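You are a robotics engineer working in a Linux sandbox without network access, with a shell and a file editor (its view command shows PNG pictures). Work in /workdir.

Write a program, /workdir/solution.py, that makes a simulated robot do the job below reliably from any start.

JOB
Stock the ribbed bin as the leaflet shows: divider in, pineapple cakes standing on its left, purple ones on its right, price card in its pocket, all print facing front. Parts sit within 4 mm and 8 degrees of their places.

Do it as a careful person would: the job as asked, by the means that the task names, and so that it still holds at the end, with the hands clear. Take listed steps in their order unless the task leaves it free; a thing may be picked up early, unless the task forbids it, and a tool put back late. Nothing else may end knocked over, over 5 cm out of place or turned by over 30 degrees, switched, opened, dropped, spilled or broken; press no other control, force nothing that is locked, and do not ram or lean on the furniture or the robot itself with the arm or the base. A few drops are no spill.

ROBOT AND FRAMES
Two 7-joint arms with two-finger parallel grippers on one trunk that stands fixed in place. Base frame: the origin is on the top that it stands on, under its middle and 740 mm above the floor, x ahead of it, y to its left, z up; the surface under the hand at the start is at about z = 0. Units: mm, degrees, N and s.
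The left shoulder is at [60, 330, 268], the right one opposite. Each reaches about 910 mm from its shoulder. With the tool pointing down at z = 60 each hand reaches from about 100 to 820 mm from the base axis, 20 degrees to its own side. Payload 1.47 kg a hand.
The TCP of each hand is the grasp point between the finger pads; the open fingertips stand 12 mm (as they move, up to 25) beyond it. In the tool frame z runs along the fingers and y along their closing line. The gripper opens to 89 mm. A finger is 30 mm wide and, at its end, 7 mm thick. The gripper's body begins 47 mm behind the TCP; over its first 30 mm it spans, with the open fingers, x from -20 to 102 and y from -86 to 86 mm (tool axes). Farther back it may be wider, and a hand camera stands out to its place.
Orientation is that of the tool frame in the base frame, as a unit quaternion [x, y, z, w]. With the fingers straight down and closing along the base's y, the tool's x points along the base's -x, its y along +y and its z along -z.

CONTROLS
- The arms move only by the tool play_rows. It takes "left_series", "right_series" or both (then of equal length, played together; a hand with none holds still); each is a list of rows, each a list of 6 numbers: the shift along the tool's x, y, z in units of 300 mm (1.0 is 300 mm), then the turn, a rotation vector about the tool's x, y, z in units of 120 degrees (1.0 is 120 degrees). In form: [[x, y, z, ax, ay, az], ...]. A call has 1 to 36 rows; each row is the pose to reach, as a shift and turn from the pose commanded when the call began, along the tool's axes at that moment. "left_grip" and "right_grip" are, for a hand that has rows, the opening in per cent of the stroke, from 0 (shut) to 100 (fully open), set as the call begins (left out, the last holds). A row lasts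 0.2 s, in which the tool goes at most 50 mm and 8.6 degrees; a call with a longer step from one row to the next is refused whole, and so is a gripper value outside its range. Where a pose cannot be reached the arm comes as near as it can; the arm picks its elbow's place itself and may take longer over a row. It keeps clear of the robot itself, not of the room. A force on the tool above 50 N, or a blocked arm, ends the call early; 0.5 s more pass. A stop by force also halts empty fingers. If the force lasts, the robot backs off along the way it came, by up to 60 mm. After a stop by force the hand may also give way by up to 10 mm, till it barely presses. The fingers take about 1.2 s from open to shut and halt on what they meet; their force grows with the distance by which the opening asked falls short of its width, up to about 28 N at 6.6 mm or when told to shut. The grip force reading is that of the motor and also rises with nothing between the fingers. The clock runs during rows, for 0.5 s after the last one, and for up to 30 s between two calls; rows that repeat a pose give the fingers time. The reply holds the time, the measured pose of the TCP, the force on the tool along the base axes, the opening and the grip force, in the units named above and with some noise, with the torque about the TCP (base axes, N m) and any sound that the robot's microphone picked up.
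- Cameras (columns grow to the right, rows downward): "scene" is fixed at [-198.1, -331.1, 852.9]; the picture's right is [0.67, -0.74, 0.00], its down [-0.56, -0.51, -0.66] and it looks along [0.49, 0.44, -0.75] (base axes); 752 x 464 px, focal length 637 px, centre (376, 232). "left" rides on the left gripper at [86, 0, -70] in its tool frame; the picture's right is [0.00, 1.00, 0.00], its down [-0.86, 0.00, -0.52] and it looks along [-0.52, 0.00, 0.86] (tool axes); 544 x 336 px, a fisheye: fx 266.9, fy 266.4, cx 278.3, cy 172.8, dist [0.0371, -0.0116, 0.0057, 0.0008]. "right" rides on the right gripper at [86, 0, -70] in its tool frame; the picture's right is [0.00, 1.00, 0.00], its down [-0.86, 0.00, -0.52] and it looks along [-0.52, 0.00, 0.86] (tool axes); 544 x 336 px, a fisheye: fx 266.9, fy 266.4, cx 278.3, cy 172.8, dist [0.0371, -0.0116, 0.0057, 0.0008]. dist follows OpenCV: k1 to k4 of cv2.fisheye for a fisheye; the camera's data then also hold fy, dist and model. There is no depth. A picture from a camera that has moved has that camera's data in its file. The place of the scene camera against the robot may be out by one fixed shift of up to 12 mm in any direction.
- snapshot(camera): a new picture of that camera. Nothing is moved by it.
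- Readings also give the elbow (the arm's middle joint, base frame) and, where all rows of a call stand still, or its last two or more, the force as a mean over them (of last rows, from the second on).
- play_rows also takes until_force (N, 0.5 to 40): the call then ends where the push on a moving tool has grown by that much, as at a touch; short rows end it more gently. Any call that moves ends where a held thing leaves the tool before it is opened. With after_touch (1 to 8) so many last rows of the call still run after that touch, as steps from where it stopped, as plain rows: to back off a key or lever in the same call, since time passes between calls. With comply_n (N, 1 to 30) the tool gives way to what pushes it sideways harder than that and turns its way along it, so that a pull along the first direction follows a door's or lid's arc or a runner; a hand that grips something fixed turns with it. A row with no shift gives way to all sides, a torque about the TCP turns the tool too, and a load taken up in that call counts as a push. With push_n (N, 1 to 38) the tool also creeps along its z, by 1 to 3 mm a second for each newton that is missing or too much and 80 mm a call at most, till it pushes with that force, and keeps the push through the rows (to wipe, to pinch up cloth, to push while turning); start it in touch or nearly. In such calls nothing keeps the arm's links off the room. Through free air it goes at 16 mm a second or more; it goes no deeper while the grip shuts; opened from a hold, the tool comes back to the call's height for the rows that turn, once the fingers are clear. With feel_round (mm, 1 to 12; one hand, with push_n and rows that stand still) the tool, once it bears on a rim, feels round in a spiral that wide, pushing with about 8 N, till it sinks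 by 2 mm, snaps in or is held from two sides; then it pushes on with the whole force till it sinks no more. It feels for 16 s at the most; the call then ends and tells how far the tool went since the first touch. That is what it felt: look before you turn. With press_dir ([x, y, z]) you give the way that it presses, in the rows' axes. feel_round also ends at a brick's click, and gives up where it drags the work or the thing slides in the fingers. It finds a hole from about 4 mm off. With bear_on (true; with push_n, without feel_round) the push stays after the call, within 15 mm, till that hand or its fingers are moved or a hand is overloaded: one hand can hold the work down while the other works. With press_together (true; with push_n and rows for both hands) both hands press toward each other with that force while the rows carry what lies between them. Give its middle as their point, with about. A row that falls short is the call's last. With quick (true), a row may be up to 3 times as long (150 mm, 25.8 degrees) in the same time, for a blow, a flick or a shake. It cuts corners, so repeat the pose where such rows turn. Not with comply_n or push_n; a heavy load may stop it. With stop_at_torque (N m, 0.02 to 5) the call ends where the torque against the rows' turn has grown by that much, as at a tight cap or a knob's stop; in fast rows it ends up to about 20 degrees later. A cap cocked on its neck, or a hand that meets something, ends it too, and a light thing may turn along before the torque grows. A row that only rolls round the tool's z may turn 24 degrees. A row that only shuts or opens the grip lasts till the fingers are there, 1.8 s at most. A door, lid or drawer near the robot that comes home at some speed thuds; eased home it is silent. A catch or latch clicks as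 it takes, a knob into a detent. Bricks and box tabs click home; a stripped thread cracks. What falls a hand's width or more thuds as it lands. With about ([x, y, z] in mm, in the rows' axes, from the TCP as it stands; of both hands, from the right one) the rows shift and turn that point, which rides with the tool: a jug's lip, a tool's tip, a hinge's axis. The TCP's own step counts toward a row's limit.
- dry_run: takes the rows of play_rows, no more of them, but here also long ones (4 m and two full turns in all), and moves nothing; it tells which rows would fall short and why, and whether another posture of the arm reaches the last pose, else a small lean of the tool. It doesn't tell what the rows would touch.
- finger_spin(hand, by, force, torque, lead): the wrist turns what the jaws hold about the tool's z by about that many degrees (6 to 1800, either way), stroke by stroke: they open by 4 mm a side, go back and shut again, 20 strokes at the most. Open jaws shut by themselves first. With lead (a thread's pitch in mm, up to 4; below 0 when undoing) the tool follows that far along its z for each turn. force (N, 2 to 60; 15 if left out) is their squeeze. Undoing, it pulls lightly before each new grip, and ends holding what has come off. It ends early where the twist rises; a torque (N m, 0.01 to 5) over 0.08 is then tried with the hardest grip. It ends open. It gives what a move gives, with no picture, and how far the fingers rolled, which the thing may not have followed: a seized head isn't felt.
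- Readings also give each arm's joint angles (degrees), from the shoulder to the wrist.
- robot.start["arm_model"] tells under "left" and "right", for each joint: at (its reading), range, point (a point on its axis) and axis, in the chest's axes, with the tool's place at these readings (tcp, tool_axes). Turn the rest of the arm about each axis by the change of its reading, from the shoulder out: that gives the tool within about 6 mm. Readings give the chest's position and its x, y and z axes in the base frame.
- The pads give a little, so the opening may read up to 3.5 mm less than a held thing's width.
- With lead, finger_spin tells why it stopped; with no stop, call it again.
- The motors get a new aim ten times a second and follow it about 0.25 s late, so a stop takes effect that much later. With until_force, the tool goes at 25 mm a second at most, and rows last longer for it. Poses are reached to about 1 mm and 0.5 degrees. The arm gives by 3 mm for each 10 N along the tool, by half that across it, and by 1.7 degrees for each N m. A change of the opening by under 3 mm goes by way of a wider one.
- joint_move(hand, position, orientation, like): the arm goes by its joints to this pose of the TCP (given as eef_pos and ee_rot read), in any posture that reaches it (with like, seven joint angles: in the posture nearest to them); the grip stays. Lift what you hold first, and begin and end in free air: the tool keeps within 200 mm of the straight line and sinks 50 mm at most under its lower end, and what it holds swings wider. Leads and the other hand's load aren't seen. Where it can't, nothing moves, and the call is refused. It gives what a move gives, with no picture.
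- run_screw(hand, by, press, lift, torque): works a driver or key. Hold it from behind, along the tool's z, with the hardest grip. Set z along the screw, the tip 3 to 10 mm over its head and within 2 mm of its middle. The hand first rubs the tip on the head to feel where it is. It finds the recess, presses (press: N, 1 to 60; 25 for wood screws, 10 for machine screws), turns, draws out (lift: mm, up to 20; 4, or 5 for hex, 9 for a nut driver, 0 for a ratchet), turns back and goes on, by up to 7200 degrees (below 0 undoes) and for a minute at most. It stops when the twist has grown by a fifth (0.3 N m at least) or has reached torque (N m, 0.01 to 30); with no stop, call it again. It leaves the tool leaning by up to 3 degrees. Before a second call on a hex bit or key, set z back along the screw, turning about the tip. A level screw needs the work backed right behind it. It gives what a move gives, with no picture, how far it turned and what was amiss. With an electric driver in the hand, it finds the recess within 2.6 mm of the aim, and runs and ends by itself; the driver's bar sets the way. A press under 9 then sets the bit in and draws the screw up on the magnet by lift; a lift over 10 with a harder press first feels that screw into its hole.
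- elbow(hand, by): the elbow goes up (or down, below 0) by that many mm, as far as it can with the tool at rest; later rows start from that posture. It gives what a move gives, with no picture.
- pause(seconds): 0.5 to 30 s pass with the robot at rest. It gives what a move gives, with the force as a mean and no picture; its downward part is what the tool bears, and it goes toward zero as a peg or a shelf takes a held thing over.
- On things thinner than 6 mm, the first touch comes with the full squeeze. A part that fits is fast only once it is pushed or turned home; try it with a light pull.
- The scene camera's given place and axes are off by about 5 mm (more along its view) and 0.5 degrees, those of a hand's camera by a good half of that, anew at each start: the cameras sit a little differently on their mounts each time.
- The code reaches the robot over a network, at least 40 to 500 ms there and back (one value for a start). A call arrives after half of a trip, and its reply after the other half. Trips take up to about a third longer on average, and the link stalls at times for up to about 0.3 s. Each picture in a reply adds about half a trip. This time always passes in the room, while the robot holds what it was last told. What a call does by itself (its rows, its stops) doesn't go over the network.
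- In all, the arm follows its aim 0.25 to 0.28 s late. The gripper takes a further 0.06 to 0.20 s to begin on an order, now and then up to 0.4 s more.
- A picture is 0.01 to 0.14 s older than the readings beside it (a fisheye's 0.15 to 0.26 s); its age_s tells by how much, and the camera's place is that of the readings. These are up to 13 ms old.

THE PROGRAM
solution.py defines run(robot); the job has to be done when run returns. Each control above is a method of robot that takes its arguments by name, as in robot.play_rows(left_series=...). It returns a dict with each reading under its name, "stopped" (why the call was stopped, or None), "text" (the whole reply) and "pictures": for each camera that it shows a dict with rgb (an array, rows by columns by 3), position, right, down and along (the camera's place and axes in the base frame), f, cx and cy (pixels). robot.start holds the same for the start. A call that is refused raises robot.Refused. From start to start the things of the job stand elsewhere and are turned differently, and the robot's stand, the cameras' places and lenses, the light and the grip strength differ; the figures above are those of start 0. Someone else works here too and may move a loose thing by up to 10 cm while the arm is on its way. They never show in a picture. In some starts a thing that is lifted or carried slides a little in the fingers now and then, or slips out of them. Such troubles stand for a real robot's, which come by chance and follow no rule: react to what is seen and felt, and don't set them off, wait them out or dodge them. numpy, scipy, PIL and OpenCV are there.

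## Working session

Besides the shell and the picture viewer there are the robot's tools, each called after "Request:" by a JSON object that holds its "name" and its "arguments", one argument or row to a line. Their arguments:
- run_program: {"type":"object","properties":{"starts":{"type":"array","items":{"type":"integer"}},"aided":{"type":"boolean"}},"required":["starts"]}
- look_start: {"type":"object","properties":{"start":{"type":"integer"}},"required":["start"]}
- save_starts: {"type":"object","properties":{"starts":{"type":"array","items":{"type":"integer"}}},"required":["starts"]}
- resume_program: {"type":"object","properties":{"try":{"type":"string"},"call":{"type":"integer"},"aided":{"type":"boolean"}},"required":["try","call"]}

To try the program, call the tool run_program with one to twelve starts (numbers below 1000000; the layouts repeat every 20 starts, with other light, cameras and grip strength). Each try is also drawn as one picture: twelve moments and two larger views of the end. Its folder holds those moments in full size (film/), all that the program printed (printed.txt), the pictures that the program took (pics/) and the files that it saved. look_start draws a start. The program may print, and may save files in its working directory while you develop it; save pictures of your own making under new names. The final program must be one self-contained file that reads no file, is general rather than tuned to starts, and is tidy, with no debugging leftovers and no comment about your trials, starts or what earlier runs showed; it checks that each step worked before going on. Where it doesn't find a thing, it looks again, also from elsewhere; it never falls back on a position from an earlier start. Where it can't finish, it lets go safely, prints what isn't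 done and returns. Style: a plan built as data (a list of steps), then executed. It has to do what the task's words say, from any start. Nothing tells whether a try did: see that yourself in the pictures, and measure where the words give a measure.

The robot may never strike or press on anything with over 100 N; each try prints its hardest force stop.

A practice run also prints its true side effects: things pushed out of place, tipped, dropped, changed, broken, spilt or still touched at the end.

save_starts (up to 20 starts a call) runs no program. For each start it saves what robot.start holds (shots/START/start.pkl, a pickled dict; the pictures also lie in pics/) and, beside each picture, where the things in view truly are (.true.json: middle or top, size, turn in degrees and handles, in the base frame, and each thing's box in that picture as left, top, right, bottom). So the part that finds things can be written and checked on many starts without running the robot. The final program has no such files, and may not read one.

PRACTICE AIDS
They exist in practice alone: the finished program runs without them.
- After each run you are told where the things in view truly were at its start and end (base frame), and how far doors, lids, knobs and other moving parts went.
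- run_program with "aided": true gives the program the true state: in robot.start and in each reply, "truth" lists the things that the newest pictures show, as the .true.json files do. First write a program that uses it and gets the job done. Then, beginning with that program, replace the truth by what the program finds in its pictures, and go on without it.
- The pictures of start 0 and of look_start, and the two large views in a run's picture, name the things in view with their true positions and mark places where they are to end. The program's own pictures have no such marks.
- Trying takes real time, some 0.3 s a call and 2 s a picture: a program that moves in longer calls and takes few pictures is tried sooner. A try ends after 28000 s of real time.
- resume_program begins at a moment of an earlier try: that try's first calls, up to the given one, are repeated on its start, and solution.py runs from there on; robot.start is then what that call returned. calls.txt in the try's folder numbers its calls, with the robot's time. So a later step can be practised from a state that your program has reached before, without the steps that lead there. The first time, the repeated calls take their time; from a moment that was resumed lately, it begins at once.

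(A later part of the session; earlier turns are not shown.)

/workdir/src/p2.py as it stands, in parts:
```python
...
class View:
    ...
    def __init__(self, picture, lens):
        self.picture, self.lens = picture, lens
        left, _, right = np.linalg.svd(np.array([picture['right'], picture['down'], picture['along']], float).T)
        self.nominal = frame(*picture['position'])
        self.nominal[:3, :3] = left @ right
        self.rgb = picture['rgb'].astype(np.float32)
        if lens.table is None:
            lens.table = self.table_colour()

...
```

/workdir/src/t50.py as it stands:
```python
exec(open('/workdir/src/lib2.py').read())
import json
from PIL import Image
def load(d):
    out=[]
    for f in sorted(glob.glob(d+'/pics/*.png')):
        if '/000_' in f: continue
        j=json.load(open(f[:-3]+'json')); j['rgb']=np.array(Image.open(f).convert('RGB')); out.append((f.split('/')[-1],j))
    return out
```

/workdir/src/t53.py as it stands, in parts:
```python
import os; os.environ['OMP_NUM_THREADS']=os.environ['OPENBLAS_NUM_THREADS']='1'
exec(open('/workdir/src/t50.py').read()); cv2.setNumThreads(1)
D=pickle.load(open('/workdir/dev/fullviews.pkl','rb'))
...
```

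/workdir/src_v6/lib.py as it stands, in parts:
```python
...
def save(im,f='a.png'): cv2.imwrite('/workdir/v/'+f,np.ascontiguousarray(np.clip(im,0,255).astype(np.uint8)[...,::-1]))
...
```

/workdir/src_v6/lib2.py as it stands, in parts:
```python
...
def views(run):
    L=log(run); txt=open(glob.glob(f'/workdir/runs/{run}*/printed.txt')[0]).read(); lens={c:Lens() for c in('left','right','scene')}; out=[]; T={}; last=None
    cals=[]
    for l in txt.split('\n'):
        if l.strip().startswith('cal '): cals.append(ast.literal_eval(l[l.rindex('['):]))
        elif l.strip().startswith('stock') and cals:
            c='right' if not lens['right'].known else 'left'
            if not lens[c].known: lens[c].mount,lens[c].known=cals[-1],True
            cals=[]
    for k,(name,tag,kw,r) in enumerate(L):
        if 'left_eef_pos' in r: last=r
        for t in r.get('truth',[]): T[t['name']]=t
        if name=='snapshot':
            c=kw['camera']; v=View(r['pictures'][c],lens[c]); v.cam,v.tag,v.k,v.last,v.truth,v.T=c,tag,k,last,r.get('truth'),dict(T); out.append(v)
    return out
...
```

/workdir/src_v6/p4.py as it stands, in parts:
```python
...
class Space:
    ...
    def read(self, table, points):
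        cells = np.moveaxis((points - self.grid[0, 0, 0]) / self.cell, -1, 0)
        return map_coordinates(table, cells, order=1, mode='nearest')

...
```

View /tmp/a.png

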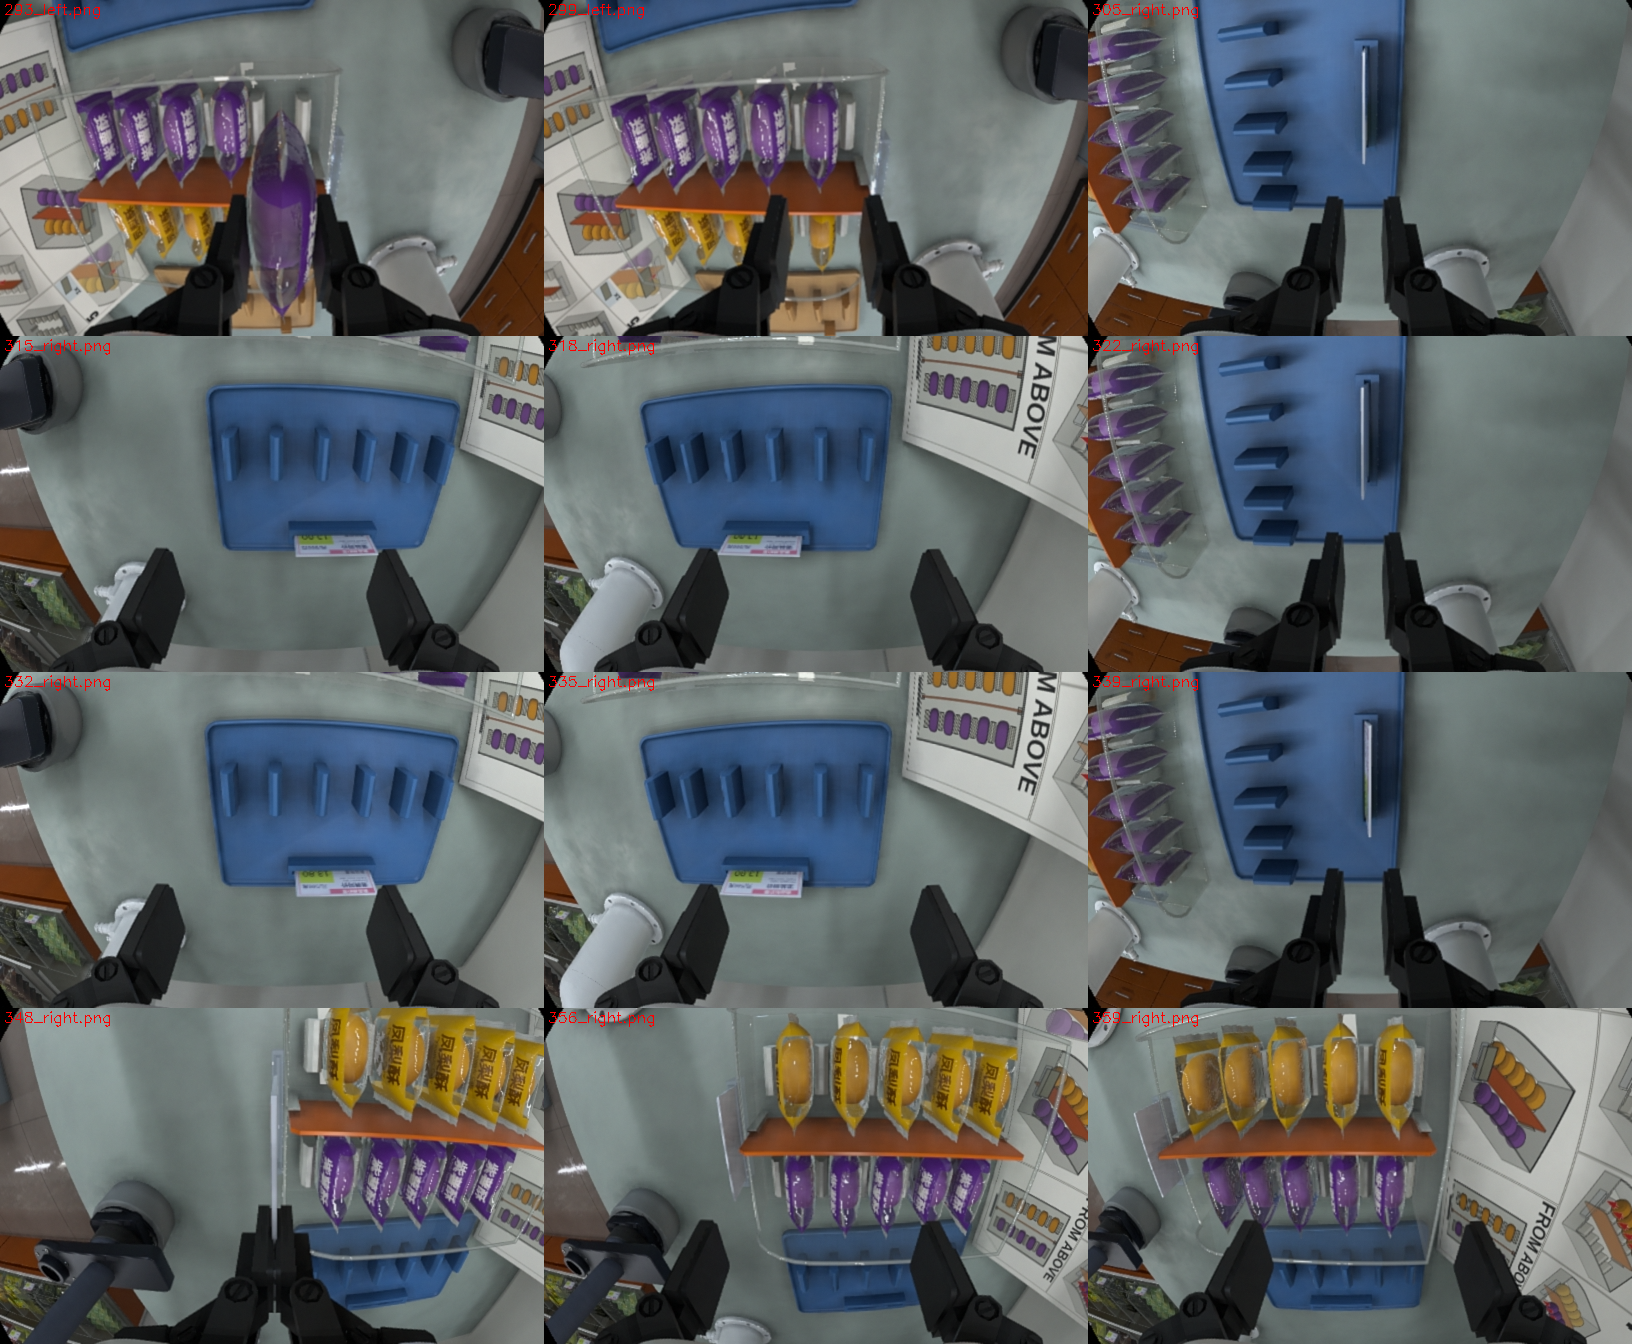

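```bash
cd /workdir/src && cat card.py drop.py; cd ../runs; grep -l "DROP\|drop" */printed.txt | tr '\n' ' '; echo; grep -H "The card\|The divider\|lost:" */printed.txt | cut -c1-110 | sed 's/printed.txt//' | uniq -c | tail -50
```

```text
# ================================================================ development only: only the divider and the card, each several times
_plan = PLAN[:]
PLAN[:] = [_plan[0], _plan[-1]]
_n = Counter()
_place0 = Job.place
def _place(job, part, hold, holder, seat):
    arm = job.arm; _n[part.name] += 1; n = _n[part.name]
    rng = np.random.default_rng([n, int(abs(arm.robot.start['right_wrist_force'][0]) * 100), int(arm.robot.start['right_eef_pos'][0])])
    if holder is job.bin and part.name == 'divider' and n == 1:
        d = rng.choice([-1, 1]) * rng.uniform(6, 14); hold.grasp[1, 3] += d; print('    FAKE SLIDE', part.name, round(d, 1))
    if holder is job.bin and part.name == 'card':
        if n == 1:
            arm.rise(arm.aim[2, 3] + 100); arm.move([arm.aim] * 4, gap=7); arm.grip(0); print('    DROP', part.name)
        elif n == 2:
            d = rng.choice([-1, 1]) * rng.uniform(2, 9); hold.grasp[1, 3] += d; e = rng.uniform(-2, 2); hold.grasp[0, 3] += e; print('    FAKE SLIDE', part.name, round(d, 1), round(e, 1))
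    return _place0(job, part, hold, holder, seat)
Job.place = _place


# ================================================================ development only: let packs fall on purpose
_place, _dropped = Job.place, set()
def _dropping(job, part, hold, holder, seat):
    arm, key = job.arm, len(job.steps_left())
    rng = np.random.default_rng([key, int(abs(arm.robot.start['right_wrist_force'][0]) * 100), int(job.bin.pose[0, 3] * 10)])
    if part.name in CAKES and holder is job.bin and key not in _dropped and rng.random() < DROP_RATE:
        _dropped.add(key)
        height = CLEAR + part.kind.middle + hold.grasp[2, 3]; arm.rise(height)
        a, b = arm.aim, at_height(holder.pose @ seat @ hold.grasp, height)
        f = float(np.clip(rng.uniform(-1.2, 1.2), 0, 1))
        ya = arm.bearing(a) - arm.roll(a) - 180; yb = arm.bearing(b) - arm.roll(b) - 180
        p = frame(*(a[:3, 3] * (1 - f) + b[:3, 3] * f), f * (yb - ya)) @ frame(*-a[:3, 3]) @ a
        p = p @ twist([0, rng.choice([-1, 1]) * rng.uniform(4, 14), 0, rng.normal() * 5, rng.normal() * 3, rng.normal() * 3])
        if arm.travel(p):
            arm.move([arm.aim] * 4, gap=50); arm.grip(0); print('    DROP at f=%.2f' % f, _p(p)); return False
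    return _place(job, part, hold, holder, seat)
Job.place = _dropping
DROP_RATE = 0.5
021_start410/printed.txt 021_start411/printed.txt 021_start412/printed.txt 021_start413/printed.txt 022_start410/printed.txt 022_start411/printed.txt 022_start412/printed.txt 022_start413/printed.txt 024_start402/printed.txt 024_start406/printed.txt 024_start409/printed.txt 024_start410/printed.txt 024_start411/printed.txt 024_start413/printed.txt 026_start621/printed.txt 026_start624/printed.txt 026_start633/printed.txt 027_start624/printed.txt 027_start638/printed.txt 027_start641/printed.txt 027_start646/printed.txt 031_start649/printed.txt 031_start651/printed.txt 031_start653/printed.txt 031_start655/printed.txt 031_start657/printed.txt 031_start658/printed.txt 036_start624/printed.txt 036_start638/printed.txt 036_start641/printed.txt 
      1 018_start402/:Stopped: lost: purple. Not done: purple cake in slot 3 from the front; purple cake in
      1 026_start621/:The card slipped out of the fingers.
      1 026_start624/:The divider slipped out of the fingers.
      1 026_start633/:The divider slipped out of the fingers.
      1 027_start624/:The divider slipped out of the fingers.
      1 027_start638/:The card slipped out of the fingers.
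      1 027_start641/:The divider slipped out of the fingers.
      1 027_start641/:The card slipped out of the fingers.
      1 027_start646/:The divider slipped out of the fingers.
      1 031_start649/:The divider did not go in and is put back.
      1 031_start649/:The card slipped out of the fingers.
      1 031_start651/:The card slipped out of the fingers.
      1 031_start653/:The divider did not go in and is put back.
      1 031_start653/:The card slipped out of the fingers.
      1 031_start655/:The divider did not go in and is put back.
      1 031_start655/:The card slipped out of the fingers.
      1 031_start657/:The divider did not go in and is put back.
      1 031_start657/:The card slipped out of the fingers.
      1 031_start657/:The card did not go in and is put back.
      1 031_start658/:The divider did not go in and is put back.
      1 031_start658/:The card slipped out of the fingers.
      1 032_start708/:The divider did not go in and is put back.
      1 036_start624/:The divider slipped out of the fingers.
      1 036_start638/:The card slipped out of the fingers.
      1 036_start641/:The divider slipped out of the fingers.
      1 036_start641/:The card slipped out of the fingers.
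      1 036_start641/:The card did not go in and is put back.
      2 042_start823/:The card slipped out of the fingers.
```

Request:
{"name": "run_program", "arguments": {
  "starts": [2030,2031,2032,2033,2034,2035,2036,2037,2038,2039]
}}

```text
start 2030: the program ran to its end; ended at 538 s after 333 calls; force stops 0; side effects: none; picture: runs/043_start2030/film.png
truly, at the start (base frame, mm): ribbed cake bin middle [262.0, 82.0, 53.0], turned -82.0 degrees; bin divider middle [273.0, 459.0, 52.0], turned -88.0 degrees; sleeved price card middle [285.0, -245.0, 37.0], turned -180.0 degrees; purple yam cake pack middle [189.0, 355.0, 45.0], turned -88.0 degrees; pineapple cake pack middle [233.0, 357.0, 45.0], turned -88.0 degrees; pineapple cake pack middle [277.0, 358.0, 45.0], turned 92.0 degrees; purple yam cake pack middle [321.0, 360.0, 45.0], turned -88.0 degrees; pineapple cake pack middle [365.0, 362.0, 45.0], turned -88.0 degrees; purple yam cake pack middle [197.0, -145.0, 45.0], turned 90.0 degrees; pineapple cake pack middle [241.0, -145.0, 45.0], turned -90.0 degrees; purple yam cake pack middle [285.0, -145.0, 45.0], turned -90.0 degrees; pineapple cake pack middle [329.0, -145.0, 45.0], turned -90.0 degrees; purple yam cake pack middle [373.0, -145.0, 45.0], turned -90.0 degrees; cake display leaflet middle [530.0, 79.0, 133.0], turned -91.0 degrees; blue cake tray middle [285.0, -180.0, 23.0], turned -90.0 degrees; brown cake tray middle [276.0, 393.0, 23.0], turned -88.0 degrees
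truly, at the end (base frame, mm): ribbed cake bin middle [267.0, 83.0, 53.0], turned -82.0 degrees; bin divider middle [271.0, 84.0, 48.0], turned -82.0 degrees; sleeved price card middle [285.0, -245.0, 37.0], turned -180.0 degrees; purple yam cake pack middle [187.0, 355.0, 45.0], turned -88.0 degrees; pineapple cake pack middle [226.0, 132.0, 41.0], turned -82.0 degrees; pineapple cake pack middle [180.0, 126.0, 41.0], turned -82.0 degrees; purple yam cake pack middle [327.0, 38.0, 41.0], turned -82.0 degrees; pineapple cake pack middle [269.0, 138.0, 41.0], turned -82.0 degrees; purple yam cake pack middle [371.0, 42.0, 41.0], turned -82.0 degrees; pineapple cake pack middle [313.0, 144.0, 41.0], turned -82.0 degrees; purple yam cake pack middle [238.0, 25.0, 41.0], turned -82.0 degrees; pineapple cake pack middle [356.0, 150.0, 41.0], turned -82.0 degrees; purple yam cake pack middle [284.0, 31.0, 41.0], turned -82.0 degrees; brown cake tray middle [275.0, 393.0, 23.0], turned -88.0 degrees; blue cake tray middle [285.0, -180.0, 23.0], turned -90.0 degrees
Done: divider in its guides
Done: pineapple cake in slot 5 from the front
Done: pineapple cake in slot 4 from the front
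Done: pineapple cake in slot 3 from the front
Done: pineapple cake in slot 2 from the front
Done: pineapple cake in slot 1 from the front
Done: purple cake in slot 5 from the front
The purple slipped out of the fingers.
Done: purple cake in slot 4 from the front
Done: purple cake in slot 3 from the front
Done: purple cake in slot 2 from the front
Stopped: the purple does not go in. Not done: purple cake in slot 1 from the front; price card in its pocket

start 2031: the program ran to its end; ended at 494 s after 305 calls; force stops 0; side effects: none; picture: runs/043_start2031/film.png
truly, at the start (base frame, mm): ribbed cake bin middle [230.0, 38.0, 53.0], turned -76.0 degrees; bin divider middle [285.0, 376.0, 52.0], turned -90.0 degrees; sleeved price card middle [285.0, -295.0, 37.0], turned -180.0 degrees; purple yam cake pack middle [197.0, 275.0, 45.0], turned -90.0 degrees; pineapple cake pack middle [241.0, 275.0, 45.0], turned -90.0 degrees; pineapple cake pack middle [285.0, 275.0, 45.0], turned 90.0 degrees; purple yam cake pack middle [329.0, 275.0, 45.0], turned -90.0 degrees; pineapple cake pack middle [373.0, 275.0, 45.0], turned -90.0 degrees; purple yam cake pack middle [197.0, -195.0, 45.0], turned 90.0 degrees; pineapple cake pack middle [241.0, -195.0, 45.0], turned -90.0 degrees; purple yam cake pack middle [285.0, -195.0, 45.0], turned -90.0 degrees; pineapple cake pack middle [329.0, -195.0, 45.0], turned -90.0 degrees; purple yam cake pack middle [373.0, -195.0, 45.0], turned -90.0 degrees; cake display leaflet middle [526.0, 40.0, 133.0], turned -90.0 degrees; blue cake tray middle [285.0, -230.0, 23.0], turned -90.0 degrees; brown cake tray middle [285.0, 310.0, 23.0], turned -90.0 degrees
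truly, at the end (base frame, mm): ribbed cake bin middle [236.0, 39.0, 53.0], turned -76.0 degrees; bin divider middle [241.0, 41.0, 48.0], turned -76.0 degrees; sleeved price card middle [110.0, 7.0, 65.0], turned -76.0 degrees; purple yam cake pack middle [344.0, 10.0, 41.0], turned -76.0 degrees; pineapple cake pack middle [276.0, 105.0, 41.0], turned -76.0 degrees; pineapple cake pack middle [233.0, 94.0, 41.0], turned -76.0 degrees; purple yam cake pack middle [258.0, -12.0, 41.0], turned -76.0 degrees; pineapple cake pack middle [318.0, 115.0, 41.0], turned -76.0 degrees; purple yam cake pack middle [301.0, -1.0, 41.0], turned -76.0 degrees; pineapple cake pack middle [190.0, 84.0, 41.0], turned -76.0 degrees; purple yam cake pack middle [216.0, -20.0, 41.0], turned -76.0 degrees; pineapple cake pack middle [146.0, 73.0, 41.0], turned -76.0 degrees; purple yam cake pack middle [173.0, -31.0, 41.0], turned -76.0 degrees; blue cake tray middle [285.0, -230.0, 23.0], turned -90.0 degrees; brown cake tray middle [285.0, 310.0, 23.0], turned -90.0 degrees
Done: divider in its guides
Done: pineapple cake in slot 5 from the front
Done: pineapple cake in slot 4 from the front
Done: pineapple cake in slot 3 from the front
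Done: pineapple cake in slot 2 from the front
Done: pineapple cake in slot 1 from the front
Done: purple cake in slot 5 from the front
Done: purple cake in slot 4 from the front
Done: purple cake in slot 3 from the front
Done: purple cake in slot 2 from the front
Done: purple cake in slot 1 from the front
Done: price card in its pocket

start 2032: the program ran to its end; ended at 497 s after 332 calls; force stops 0; side effects: none; picture: runs/043_start2032/film.png
truly, at the start (base frame, mm): ribbed cake bin middle [314.0, 105.0, 53.0], turned -87.0 degrees; bin divider middle [335.0, 426.0, 52.0], turned -90.0 degrees; sleeved price card middle [335.0, -245.0, 37.0], turned -180.0 degrees; purple yam cake pack middle [247.0, 325.0, 45.0], turned -90.0 degrees; pineapple cake pack middle [291.0, 325.0, 45.0], turned -90.0 degrees; pineapple cake pack middle [335.0, 325.0, 45.0], turned 90.0 degrees; purple yam cake pack middle [379.0, 325.0, 45.0], turned -90.0 degrees; pineapple cake pack middle [423.0, 325.0, 45.0], turned -90.0 degrees; purple yam cake pack middle [247.0, -145.0, 45.0], turned 90.0 degrees; pineapple cake pack middle [291.0, -145.0, 45.0], turned -90.0 degrees; purple yam cake pack middle [335.0, -145.0, 45.0], turned -90.0 degrees; pineapple cake pack middle [379.0, -145.0, 45.0], turned -90.0 degrees; purple yam cake pack middle [423.0, -145.0, 45.0], turned -90.0 degrees; cake display leaflet middle [576.0, 90.0, 133.0], turned -90.0 degrees; blue cake tray middle [335.0, -180.0, 23.0], turned -90.0 degrees; brown cake tray middle [335.0, 360.0, 23.0], turned -90.0 degrees
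truly, at the end (base frame, mm): ribbed cake bin middle [320.0, 105.0, 53.0], turned -87.0 degrees; bin divider middle [324.0, 105.0, 48.0], turned -87.0 degrees; sleeved price card middle [188.0, 98.0, 65.0], turned -87.0 degrees; purple yam cake pack middle [243.0, 47.0, 41.0], turned -87.0 degrees; pineapple cake pack middle [327.0, 159.0, 41.0], turned -87.0 degrees; pineapple cake pack middle [282.0, 158.0, 41.0], turned -87.0 degrees; purple yam cake pack middle [288.0, 49.0, 41.0], turned -87.0 degrees; pineapple cake pack middle [237.0, 155.0, 41.0], turned -87.0 degrees; purple yam cake pack middle [420.0, 56.0, 41.0], turned -87.0 degrees; pineapple cake pack middle [415.0, 164.0, 41.0], turned -87.0 degrees; purple yam cake pack middle [376.0, 54.0, 41.0], turned -87.0 degrees; pineapple cake pack middle [371.0, 162.0, 41.0], turned -87.0 degrees; purple yam cake pack middle [332.0, 52.0, 41.0], turned -87.0 degrees; brown cake tray middle [335.0, 360.0, 23.0], turned -90.0 degrees; blue cake tray middle [334.0, -178.0, 23.0], turned -90.0 degrees
Done: divider in its guides
Done: pineapple cake in slot 5 from the front
Done: pineapple cake in slot 4 from the front
Done: pineapple cake in slot 3 from the front
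Done: pineapple cake in slot 2 from the front
Done: pineapple cake in slot 1 from the front
Done: purple cake in slot 5 from the front
The purple slipped out of the fingers.
Done: purple cake in slot 4 from the front
Done: purple cake in slot 3 from the front
Done: purple cake in slot 2 from the front
Done: purple cake in slot 1 from the front
Done: price card in its pocket

start 2033: the program ran to its end; ended at 500 s after 289 calls; force stops 0; side effects: none; picture: runs/043_start2033/film.png
truly, at the start (base frame, mm): ribbed cake bin middle [359.0, -42.0, 53.0], turned -86.0 degrees; bin divider middle [382.0, 318.0, 52.0], turned -92.0 degrees; sleeved price card middle [385.0, -345.0, 37.0], turned -180.0 degrees; purple yam cake pack middle [290.0, 220.0, 45.0], turned -92.0 degrees; pineapple cake pack middle [334.0, 218.0, 45.0], turned -92.0 degrees; pineapple cake pack middle [378.0, 217.0, 45.0], turned 88.0 degrees; purple yam cake pack middle [422.0, 215.0, 45.0], turned -92.0 degrees; pineapple cake pack middle [466.0, 213.0, 45.0], turned -92.0 degrees; purple yam cake pack middle [297.0, -245.0, 45.0], turned 90.0 degrees; pineapple cake pack middle [341.0, -245.0, 45.0], turned -90.0 degrees; purple yam cake pack middle [385.0, -245.0, 45.0], turned -90.0 degrees; pineapple cake pack middle [429.0, -245.0, 45.0], turned -90.0 degrees; purple yam cake pack middle [473.0, -245.0, 45.0], turned -90.0 degrees; blue cake tray middle [385.0, -280.0, 23.0], turned -90.0 degrees; brown cake tray middle [380.0, 252.0, 23.0], turned -92.0 degrees; cake display leaflet middle [626.0, -10.0, 133.0], turned -90.0 degrees
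truly, at the end (base frame, mm): ribbed cake bin middle [363.0, -42.0, 53.0], turned -86.0 degrees; bin divider middle [366.0, -41.0, 48.0], turned -86.0 degrees; sleeved price card middle [232.0, -52.0, 65.0], turned -86.0 degrees; purple yam cake pack middle [462.0, -88.0, 41.0], turned -86.0 degrees; pineapple cake pack middle [456.0, 20.0, 41.0], turned -86.0 degrees; pineapple cake pack middle [366.0, 14.0, 41.0], turned -86.0 degrees; purple yam cake pack middle [421.0, -92.0, 41.0], turned -86.0 degrees; pineapple cake pack middle [411.0, 17.0, 41.0], turned -86.0 degrees; purple yam cake pack middle [333.0, -98.0, 41.0], turned -86.0 degrees; pineapple cake pack middle [324.0, 10.0, 41.0], turned -86.0 degrees; purple yam cake pack middle [288.0, -101.0, 41.0], turned -86.0 degrees; pineapple cake pack middle [279.0, 7.0, 41.0], turned -86.0 degrees; purple yam cake pack middle [376.0, -95.0, 41.0], turned -86.0 degrees; blue cake tray middle [385.0, -279.0, 23.0], turned -90.0 degrees; brown cake tray middle [380.0, 252.0, 23.0], turned -92.0 degrees
Done: divider in its guides
Done: pineapple cake in slot 5 from the front
Done: pineapple cake in slot 4 from the front
Done: pineapple cake in slot 3 from the front
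Done: pineapple cake in slot 2 from the front
Done: pineapple cake in slot 1 from the front
Done: purple cake in slot 5 from the front
Done: purple cake in slot 4 from the front
Done: purple cake in slot 3 from the front
Done: purple cake in slot 2 from the front
Done: purple cake in slot 1 from the front
Done: price card in its pocket

start 2034: the program ran to its end; ended at 468 s after 296 calls; force stops 0; side effects: none; picture: runs/043_start2034/film.png
truly, at the start (base frame, mm): ribbed cake bin middle [258.0, 164.0, 53.0], turned -95.0 degrees; bin divider middle [285.0, 476.0, 52.0], turned -90.0 degrees; sleeved price card middle [285.0, -195.0, 37.0], turned -180.0 degrees; purple yam cake pack middle [197.0, 375.0, 45.0], turned -90.0 degrees; pineapple cake pack middle [241.0, 375.0, 45.0], turned -90.0 degrees; pineapple cake pack middle [285.0, 375.0, 45.0], turned 90.0 degrees; purple yam cake pack middle [329.0, 375.0, 45.0], turned -90.0 degrees; pineapple cake pack middle [373.0, 375.0, 45.0], turned -90.0 degrees; purple yam cake pack middle [197.0, -95.0, 45.0], turned 90.0 degrees; pineapple cake pack middle [241.0, -95.0, 45.0], turned -90.0 degrees; purple yam cake pack middle [285.0, -95.0, 45.0], turned -90.0 degrees; pineapple cake pack middle [329.0, -95.0, 45.0], turned -90.0 degrees; purple yam cake pack middle [373.0, -95.0, 45.0], turned -90.0 degrees; cake display leaflet middle [530.0, 118.0, 133.0], turned -89.0 degrees; brown cake tray middle [285.0, 410.0, 23.0], turned -90.0 degrees; blue cake tray middle [285.0, -130.0, 23.0], turned -90.0 degrees
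truly, at the end (base frame, mm): ribbed cake bin middle [262.0, 164.0, 53.0], turned -95.0 degrees; bin divider middle [267.0, 164.0, 48.0], turned -95.0 degrees; sleeved price card middle [132.0, 175.0, 65.0], turned -95.0 degrees; purple yam cake pack middle [224.0, 114.0, 41.0], turned -95.0 degrees; pineapple cake pack middle [233.0, 221.0, 41.0], turned -95.0 degrees; pineapple cake pack middle [276.0, 219.0, 41.0], turned -95.0 degrees; purple yam cake pack middle [179.0, 116.0, 41.0], turned -95.0 degrees; pineapple cake pack middle [188.0, 225.0, 41.0], turned -95.0 degrees; purple yam cake pack middle [311.0, 106.0, 41.0], turned -95.0 degrees; pineapple cake pack middle [320.0, 214.0, 41.0], turned -95.0 degrees; purple yam cake pack middle [355.0, 103.0, 41.0], turned -95.0 degrees; pineapple cake pack middle [364.0, 211.0, 41.0], turned -95.0 degrees; purple yam cake pack middle [267.0, 110.0, 41.0], turned -95.0 degrees; brown cake tray middle [285.0, 410.0, 23.0], turned -90.0 degrees; blue cake tray middle [285.0, -128.0, 23.0], turned -90.0 degrees
Done: divider in its guides
Done: pineapple cake in slot 5 from the front
Done: pineapple cake in slot 4 from the front
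Done: pineapple cake in slot 3 from the front
Done: pineapple cake in slot 2 from the front
Done: pineapple cake in slot 1 from the front
Done: purple cake in slot 5 from the front
Done: purple cake in slot 4 from the front
Done: purple cake in slot 3 from the front
Done: purple cake in slot 2 from the front
Done: purple cake in slot 1 from the front
Done: price card in its pocket

start 2035: the program ran to its end; ended at 519 s after 294 calls; force stops 0; side effects: none; picture: runs/043_start2035/film.png
truly, at the start (base frame, mm): ribbed cake bin middle [279.0, 190.0, 53.0], turned -102.0 degrees; bin divider middle [335.0, 526.0, 52.0], turned -90.0 degrees; sleeved price card middle [335.0, -145.0, 37.0], turned -180.0 degrees; purple yam cake pack middle [247.0, 425.0, 45.0], turned -90.0 degrees; pineapple cake pack middle [291.0, 425.0, 45.0], turned -90.0 degrees; pineapple cake pack middle [335.0, 425.0, 45.0], turned 90.0 degrees; purple yam cake pack middle [379.0, 425.0, 45.0], turned -90.0 degrees; pineapple cake pack middle [423.0, 425.0, 45.0], turned -90.0 degrees; purple yam cake pack middle [247.0, -45.0, 45.0], turned 90.0 degrees; pineapple cake pack middle [291.0, -45.0, 45.0], turned -90.0 degrees; purple yam cake pack middle [335.0, -45.0, 45.0], turned -90.0 degrees; pineapple cake pack middle [379.0, -45.0, 45.0], turned -90.0 degrees; purple yam cake pack middle [423.0, -45.0, 45.0], turned -90.0 degrees; blue cake tray middle [335.0, -80.0, 23.0], turned -90.0 degrees; cake display leaflet middle [576.0, 190.0, 133.0], turned -90.0 degrees
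truly, at the end (base frame, mm): ribbed cake bin middle [283.0, 188.0, 53.0], turned -102.0 degrees; bin divider middle [287.0, 187.0, 48.0], turned -102.0 degrees; sleeved price card middle [155.0, 214.0, 65.0], turned -102.0 degrees; purple yam cake pack middle [282.0, 132.0, 41.0], turned -102.0 degrees; pineapple cake pack middle [304.0, 239.0, 41.0], turned -102.0 degrees; pineapple cake pack middle [261.0, 247.0, 41.0], turned -102.0 degrees; purple yam cake pack middle [238.0, 141.0, 41.0], turned -102.0 degrees; pineapple cake pack middle [217.0, 257.0, 41.0], turned -102.0 degrees; purple yam cake pack middle [366.0, 113.0, 41.0], turned -102.0 degrees; pineapple cake pack middle [347.0, 230.0, 41.0], turned -102.0 degrees; purple yam cake pack middle [324.0, 124.0, 41.0], turned -102.0 degrees; pineapple cake pack middle [390.0, 221.0, 41.0], turned -102.0 degrees; purple yam cake pack middle [194.0, 150.0, 41.0], turned -102.0 degrees; brown cake tray middle [335.0, 460.0, 23.0], turned -90.0 degrees
Done: divider in its guides
Done: pineapple cake in slot 5 from the front
Done: pineapple cake in slot 4 from the front
Done: pineapple cake in slot 3 from the front
Done: pineapple cake in slot 2 from the front
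Done: pineapple cake in slot 1 from the front
Done: purple cake in slot 5 from the front
Done: purple cake in slot 4 from the front
Done: purple cake in slot 3 from the front
Done: purple cake in slot 2 from the front
Done: purple cake in slot 1 from the front
Done: price card in its pocket

start 2036: the program ran to its end; ended at 492 s after 292 calls; force stops 0; side effects: none; picture: runs/043_start2036/film.png
truly, at the start (base frame, mm): ribbed cake bin middle [359.0, 145.0, 53.0], turned -95.0 degrees; bin divider middle [383.0, 486.0, 52.0], turned -92.0 degrees; sleeved price card middle [385.0, -195.0, 37.0], turned -180.0 degrees; purple yam cake pack middle [292.0, 389.0, 45.0], turned -92.0 degrees; pineapple cake pack middle [336.0, 387.0, 45.0], turned -92.0 degrees; pineapple cake pack middle [380.0, 386.0, 45.0], turned 88.0 degrees; purple yam cake pack middle [424.0, 384.0, 45.0], turned -92.0 degrees; pineapple cake pack middle [468.0, 382.0, 45.0], turned -92.0 degrees; purple yam cake pack middle [297.0, -95.0, 45.0], turned 90.0 degrees; pineapple cake pack middle [341.0, -95.0, 45.0], turned -90.0 degrees; purple yam cake pack middle [385.0, -95.0, 45.0], turned -90.0 degrees; pineapple cake pack middle [429.0, -95.0, 45.0], turned -90.0 degrees; purple yam cake pack middle [473.0, -95.0, 45.0], turned -90.0 degrees; brown cake tray middle [381.0, 421.0, 23.0], turned -92.0 degrees; blue cake tray middle [385.0, -130.0, 23.0], turned -90.0 degrees; cake display leaflet middle [626.0, 140.0, 133.0], turned -90.0 degrees
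truly, at the end (base frame, mm): ribbed cake bin middle [363.0, 146.0, 53.0], turned -95.0 degrees; bin divider middle [367.0, 146.0, 48.0], turned -95.0 degrees; sleeved price card middle [232.0, 157.0, 65.0], turned -95.0 degrees; purple yam cake pack middle [324.0, 96.0, 41.0], turned -95.0 degrees; pineapple cake pack middle [334.0, 203.0, 41.0], turned -95.0 degrees; pineapple cake pack middle [377.0, 200.0, 41.0], turned -95.0 degrees; purple yam cake pack middle [278.0, 98.0, 41.0], turned -95.0 degrees; pineapple cake pack middle [288.0, 206.0, 41.0], turned -95.0 degrees; purple yam cake pack middle [412.0, 89.0, 41.0], turned -95.0 degrees; pineapple cake pack middle [465.0, 189.0, 41.0], turned -95.0 degrees; purple yam cake pack middle [456.0, 84.0, 41.0], turned -95.0 degrees; pineapple cake pack middle [420.0, 195.0, 41.0], turned -95.0 degrees; purple yam cake pack middle [368.0, 92.0, 41.0], turned -95.0 degrees; brown cake tray middle [381.0, 421.0, 23.0], turned -92.0 degrees; blue cake tray middle [385.0, -128.0, 23.0], turned -90.0 degrees
Done: divider in its guides
Done: pineapple cake in slot 5 from the front
Done: pineapple cake in slot 4 from the front
Done: pineapple cake in slot 3 from the front
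Done: pineapple cake in slot 2 from the front
Done: pineapple cake in slot 1 from the front
Done: purple cake in slot 5 from the front
Done: purple cake in slot 4 from the front
Done: purple cake in slot 3 from the front
Done: purple cake in slot 2 from the front
Done: purple cake in slot 1 from the front
Done: price card in its pocket

start 2037: the program ran to its end; ended at 766 s after 481 calls; force stops 0; side effects: none; picture: runs/043_start2037/film.png
truly, at the start (base frame, mm): ribbed cake bin middle [363.0, 202.0, 53.0], turned -99.0 degrees; bin divider middle [385.0, 526.0, 52.0], turned -90.0 degrees; sleeved price card middle [385.0, -145.0, 37.0], turned -180.0 degrees; purple yam cake pack middle [297.0, 425.0, 45.0], turned -90.0 degrees; pineapple cake pack middle [341.0, 425.0, 45.0], turned -90.0 degrees; pineapple cake pack middle [385.0, 425.0, 45.0], turned 90.0 degrees; purple yam cake pack middle [429.0, 425.0, 45.0], turned -90.0 degrees; pineapple cake pack middle [473.0, 425.0, 45.0], turned -90.0 degrees; purple yam cake pack middle [297.0, -45.0, 45.0], turned 90.0 degrees; pineapple cake pack middle [341.0, -45.0, 45.0], turned -90.0 degrees; purple yam cake pack middle [385.0, -45.0, 45.0], turned -90.0 degrees; pineapple cake pack middle [429.0, -45.0, 45.0], turned -90.0 degrees; purple yam cake pack middle [473.0, -45.0, 45.0], turned -90.0 degrees; cake display leaflet middle [632.0, 169.0, 133.0], turned -91.0 degrees; blue cake tray middle [385.0, -80.0, 23.0], turned -90.0 degrees; brown cake tray middle [385.0, 460.0, 23.0], turned -90.0 degrees
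truly, at the end (base frame, mm): ribbed cake bin middle [374.0, 201.0, 53.0], turned -99.0 degrees; bin divider middle [378.0, 200.0, 48.0], turned -99.0 degrees; sleeved price card middle [244.0, 220.0, 65.0], turned -99.0 degrees; purple yam cake pack middle [332.0, 151.0, 41.0], turned -99.0 degrees; pineapple cake pack middle [479.0, 239.0, 41.0], turned -99.0 degrees; pineapple cake pack middle [304.0, 265.0, 41.0], turned -98.0 degrees; purple yam cake pack middle [288.0, 158.0, 41.0], turned -99.0 degrees; pineapple cake pack middle [435.0, 245.0, 41.0], turned -99.0 degrees; purple yam cake pack middle [419.0, 139.0, 41.0], turned -99.0 degrees; pineapple cake pack middle [392.0, 251.0, 41.0], turned -99.0 degrees; purple yam cake pack middle [463.0, 132.0, 41.0], turned -99.0 degrees; pineapple cake pack middle [348.0, 261.0, 41.0], turned -99.0 degrees; purple yam cake pack middle [375.0, 146.0, 41.0], turned -99.0 degrees; brown cake tray middle [385.0, 460.0, 23.0], turned -90.0 degrees
The divider did not go in and is put back.
The divider slipped out of the fingers.
Done: divider in its guides
The pineapple did not go in and is put back.
The pineapple did not go in and is put back.
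Done: pineapple cake in slot 5 from the front
Done: pineapple cake in slot 4 from the front
Done: pineapple cake in slot 3 from the front
Done: pineapple cake in slot 2 from the front
Done: pineapple cake in slot 1 from the front
The purple slipped out of the fingers.
The purple slipped out of the fingers.
Done: purple cake in slot 5 from the front
Done: purple cake in slot 4 from the front
Done: purple cake in slot 3 from the front
Done: purple cake in slot 2 from the front
Done: purple cake in slot 1 from the front
Done: price card in its pocket

start 2038: the program ran to its end; ended at 673 s after 325 calls; force stops 0; side effects: none; picture: runs/043_start2038/film.png
truly, at the start (base frame, mm): ribbed cake bin middle [338.0, 152.0, 53.0], turned 108.0 degrees; bin divider middle [382.0, 487.0, 52.0], turned -92.0 degrees; sleeved price card middle [385.0, -195.0, 37.0], turned -180.0 degrees; purple yam cake pack middle [291.0, 389.0, 45.0], turned -92.0 degrees; pineapple cake pack middle [335.0, 387.0, 45.0], turned -92.0 degrees; pineapple cake pack middle [379.0, 386.0, 45.0], turned 88.0 degrees; purple yam cake pack middle [423.0, 384.0, 45.0], turned -92.0 degrees; pineapple cake pack middle [467.0, 383.0, 45.0], turned -92.0 degrees; purple yam cake pack middle [297.0, -95.0, 45.0], turned 90.0 degrees; pineapple cake pack middle [341.0, -95.0, 45.0], turned -90.0 degrees; purple yam cake pack middle [385.0, -95.0, 45.0], turned -90.0 degrees; pineapple cake pack middle [429.0, -95.0, 45.0], turned -90.0 degrees; purple yam cake pack middle [473.0, -95.0, 45.0], turned -90.0 degrees; brown cake tray middle [380.0, 421.0, 23.0], turned -92.0 degrees; cake display leaflet middle [626.0, 140.0, 133.0], turned -90.0 degrees; blue cake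 tray middle [385.0, -130.0, 23.0], turned -90.0 degrees
truly, at the end (base frame, mm): ribbed cake bin middle [334.0, 152.0, 53.0], turned 108.0 degrees; bin divider middle [329.0, 150.0, 48.0], turned -72.0 degrees; sleeved price card middle [458.0, 192.0, 65.0], turned 108.0 degrees; purple yam cake pack middle [307.0, 199.0, 41.0], turned 108.0 degrees; pineapple cake pack middle [300.0, 83.0, 41.0], turned 108.0 degrees; pineapple cake pack middle [384.0, 110.0, 41.0], turned 108.0 degrees; purple yam cake pack middle [225.0, 171.0, 41.0], turned 108.0 degrees; pineapple cake pack middle [342.0, 96.0, 41.0], turned 108.0 degrees; purple yam cake pack middle [265.0, 186.0, 41.0], turned 108.0 degrees; pineapple cake pack middle [426.0, 126.0, 41.0], turned 108.0 degrees; purple yam cake pack middle [392.0, 227.0, 41.0], turned 108.0 degrees; pineapple cake pack middle [258.0, 70.0, 41.0], turned 108.0 degrees; purple yam cake pack middle [349.0, 213.0, 41.0], turned 108.0 degrees; brown cake tray middle [380.0, 421.0, 23.0], turned -92.0 degrees; blue cake tray middle [385.0, -130.0, 23.0], turned -90.0 degrees
Done: divider in its guides
The pineapple slipped out of the fingers.
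Done: pineapple cake in slot 5 from the front
Done: pineapple cake in slot 4 from the front
Done: pineapple cake in slot 3 from the front
Done: pineapple cake in slot 2 from the front
Done: pineapple cake in slot 1 from the front
Done: purple cake in slot 5 from the front
Done: purple cake in slot 4 from the front
Done: purple cake in slot 3 from the front
Done: purple cake in slot 2 from the front
Done: purple cake in slot 1 from the front
Done: price card in its pocket

start 2039: the program ran to its end; ended at 552 s after 303 calls; force stops 0; side effects: none; picture: runs/043_start2039/film.png
truly, at the start (base frame, mm): ribbed cake bin middle [300.0, 2.0, 53.0], turned -75.0 degrees; bin divider middle [332.0, 357.0, 52.0], turned -90.0 degrees; sleeved price card middle [335.0, -345.0, 37.0], turned -180.0 degrees; purple yam cake pack middle [244.0, 256.0, 45.0], turned -90.0 degrees; pineapple cake pack middle [288.0, 256.0, 45.0], turned -90.0 degrees; pineapple cake pack middle [332.0, 256.0, 45.0], turned 90.0 degrees; purple yam cake pack middle [376.0, 255.0, 45.0], turned -90.0 degrees; pineapple cake pack middle [420.0, 255.0, 45.0], turned -90.0 degrees; purple yam cake pack middle [247.0, -245.0, 45.0], turned 90.0 degrees; pineapple cake pack middle [291.0, -245.0, 45.0], turned -90.0 degrees; purple yam cake pack middle [335.0, -245.0, 45.0], turned -90.0 degrees; pineapple cake pack middle [379.0, -245.0, 45.0], turned -90.0 degrees; purple yam cake pack middle [423.0, -245.0, 45.0], turned -90.0 degrees; cake display leaflet middle [576.0, -10.0, 133.0], turned -90.0 degrees; blue cake tray middle [335.0, -280.0, 23.0], turned -90.0 degrees; brown cake tray middle [332.0, 291.0, 23.0], turned -90.0 degrees
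truly, at the end (base frame, mm): ribbed cake bin middle [304.0, 2.0, 53.0], turned -75.0 degrees; bin divider middle [309.0, 4.0, 48.0], turned -76.0 degrees; sleeved price card middle [177.0, -30.0, 65.0], turned -76.0 degrees; purple yam cake pack middle [412.0, -25.0, 41.0], turned -76.0 degrees; pineapple cake pack middle [342.0, 68.0, 41.0], turned -75.0 degrees; pineapple cake pack middle [385.0, 79.0, 41.0], turned -75.0 degrees; purple yam cake pack middle [369.0, -36.0, 41.0], turned -75.0 degrees; pineapple cake pack middle [300.0, 57.0, 41.0], turned -76.0 degrees; purple yam cake pack middle [284.0, -57.0, 41.0], turned -75.0 degrees; pineapple cake pack middle [257.0, 47.0, 41.0], turned -75.0 degrees; purple yam cake pack middle [327.0, -47.0, 41.0], turned -76.0 degrees; pineapple cake pack middle [214.0, 36.0, 41.0], turned -75.0 degrees; purple yam cake pack middle [241.0, -69.0, 41.0], turned -76.0 degrees; blue cake tray middle [334.0, -279.0, 23.0], turned -90.0 degrees; brown cake tray middle [332.0, 291.0, 23.0], turned -90.0 degrees
Done: divider in its guides
Done: pineapple cake in slot 5 from the front
Done: pineapple cake in slot 4 from the front
Done: pineapple cake in slot 3 from the front
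Done: pineapple cake in slot 2 from the front
Done: pineapple cake in slot 1 from the front
Done: purple cake in slot 5 from the front
Done: purple cake in slot 4 from the front
Done: purple cake in slot 3 from the front
Done: purple cake in slot 2 from the front
Done: purple cake in slot 1 from the front
Done: price card in its pocket
```

```bash
cd /workdir/runs/043_start2030; tail -48 calls.txt | awk '{printf "%s:%s:%s ",$1,$2,substr($4,1,4)}'; echo; cd /workdir/src; python - <<'E'
exec(open('/workdir/src/t50.py').read())
P=load('/workdir/runs/043_start2030')[-9:]
for n,p in P: print(n,p['position'],np.round(p['along'],2))
ims=[cv2.putText(p['rgb'].copy(),n,(3,14),0,.5,(255,0,0)) for n,p in P]
Image.fromarray(np.vstack([np.hstack(ims[i:i+3]) for i in (0,3,6)])).resize((1224,756)).save('/tmp/a.png')
E
```

```text
278:467.9:snap 279:469.7:play 280:475.8:play 281:477.5:play 282:480.1:play 283:481.3:play 284:481.6:snap 285:482.5:dry_ 286:484.2:join 287:485.4:play 288:485.7:snap 289:486.2:dry_ 290:486.5:dry_ 291:488.7:play 292:491.3:play 293:492.7:play 294:495.5:play 295:497.0:join 296:498.1:play 297:498.4:snap 298:500.3:play 299:506.4:play 300:507.6:play 301:510.1:play 302:511.4:play 303:511.6:snap 304:512.5:dry_ 305:513.1:dry_ 306:513.7:dry_ 307:514.3:dry_ 308:514.9:dry_ 309:516.4:play 310:519.4:join 311:523.0:join 312:524.2:play 313:524.5:snap 314:524.9:dry_ 315:526.0:join 316:527.1:play 317:527.5:snap 318:528.0:dry_ 319:529.0:join 320:530.2:play 321:530.5:snap 322:531.0:dry_ 323:532.6:play 324:534.2:play 325:537.9:join 
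312_right.png [373.0, -60.2, 255.2] [-0.   -0.52 -0.86]
322_right.png [270.2, 115.9, 267.5] [ 0.07 -0.51 -0.86]
328_right.png [270.8, 115.1, 255.3] [ 0.07 -0.51 -0.86]
333_right.png [283.9, -59.4, 255.2] [-0.   -0.52 -0.86]
343_right.png [227.6, 109.5, 267.6] [ 0.06 -0.51 -0.86]
349_right.png [227.1, 109.3, 255.3] [ 0.06 -0.51 -0.86]
365_left.png [188.9, 315.9, 288.0] [-0.    0.02 -1.  ]
369_left.png [188.5, 315.4, 287.9] [-0.    0.02 -1.  ]
373_left.png [188.5, 316.6, 287.9] [-0.    0.02 -1.  ]
```

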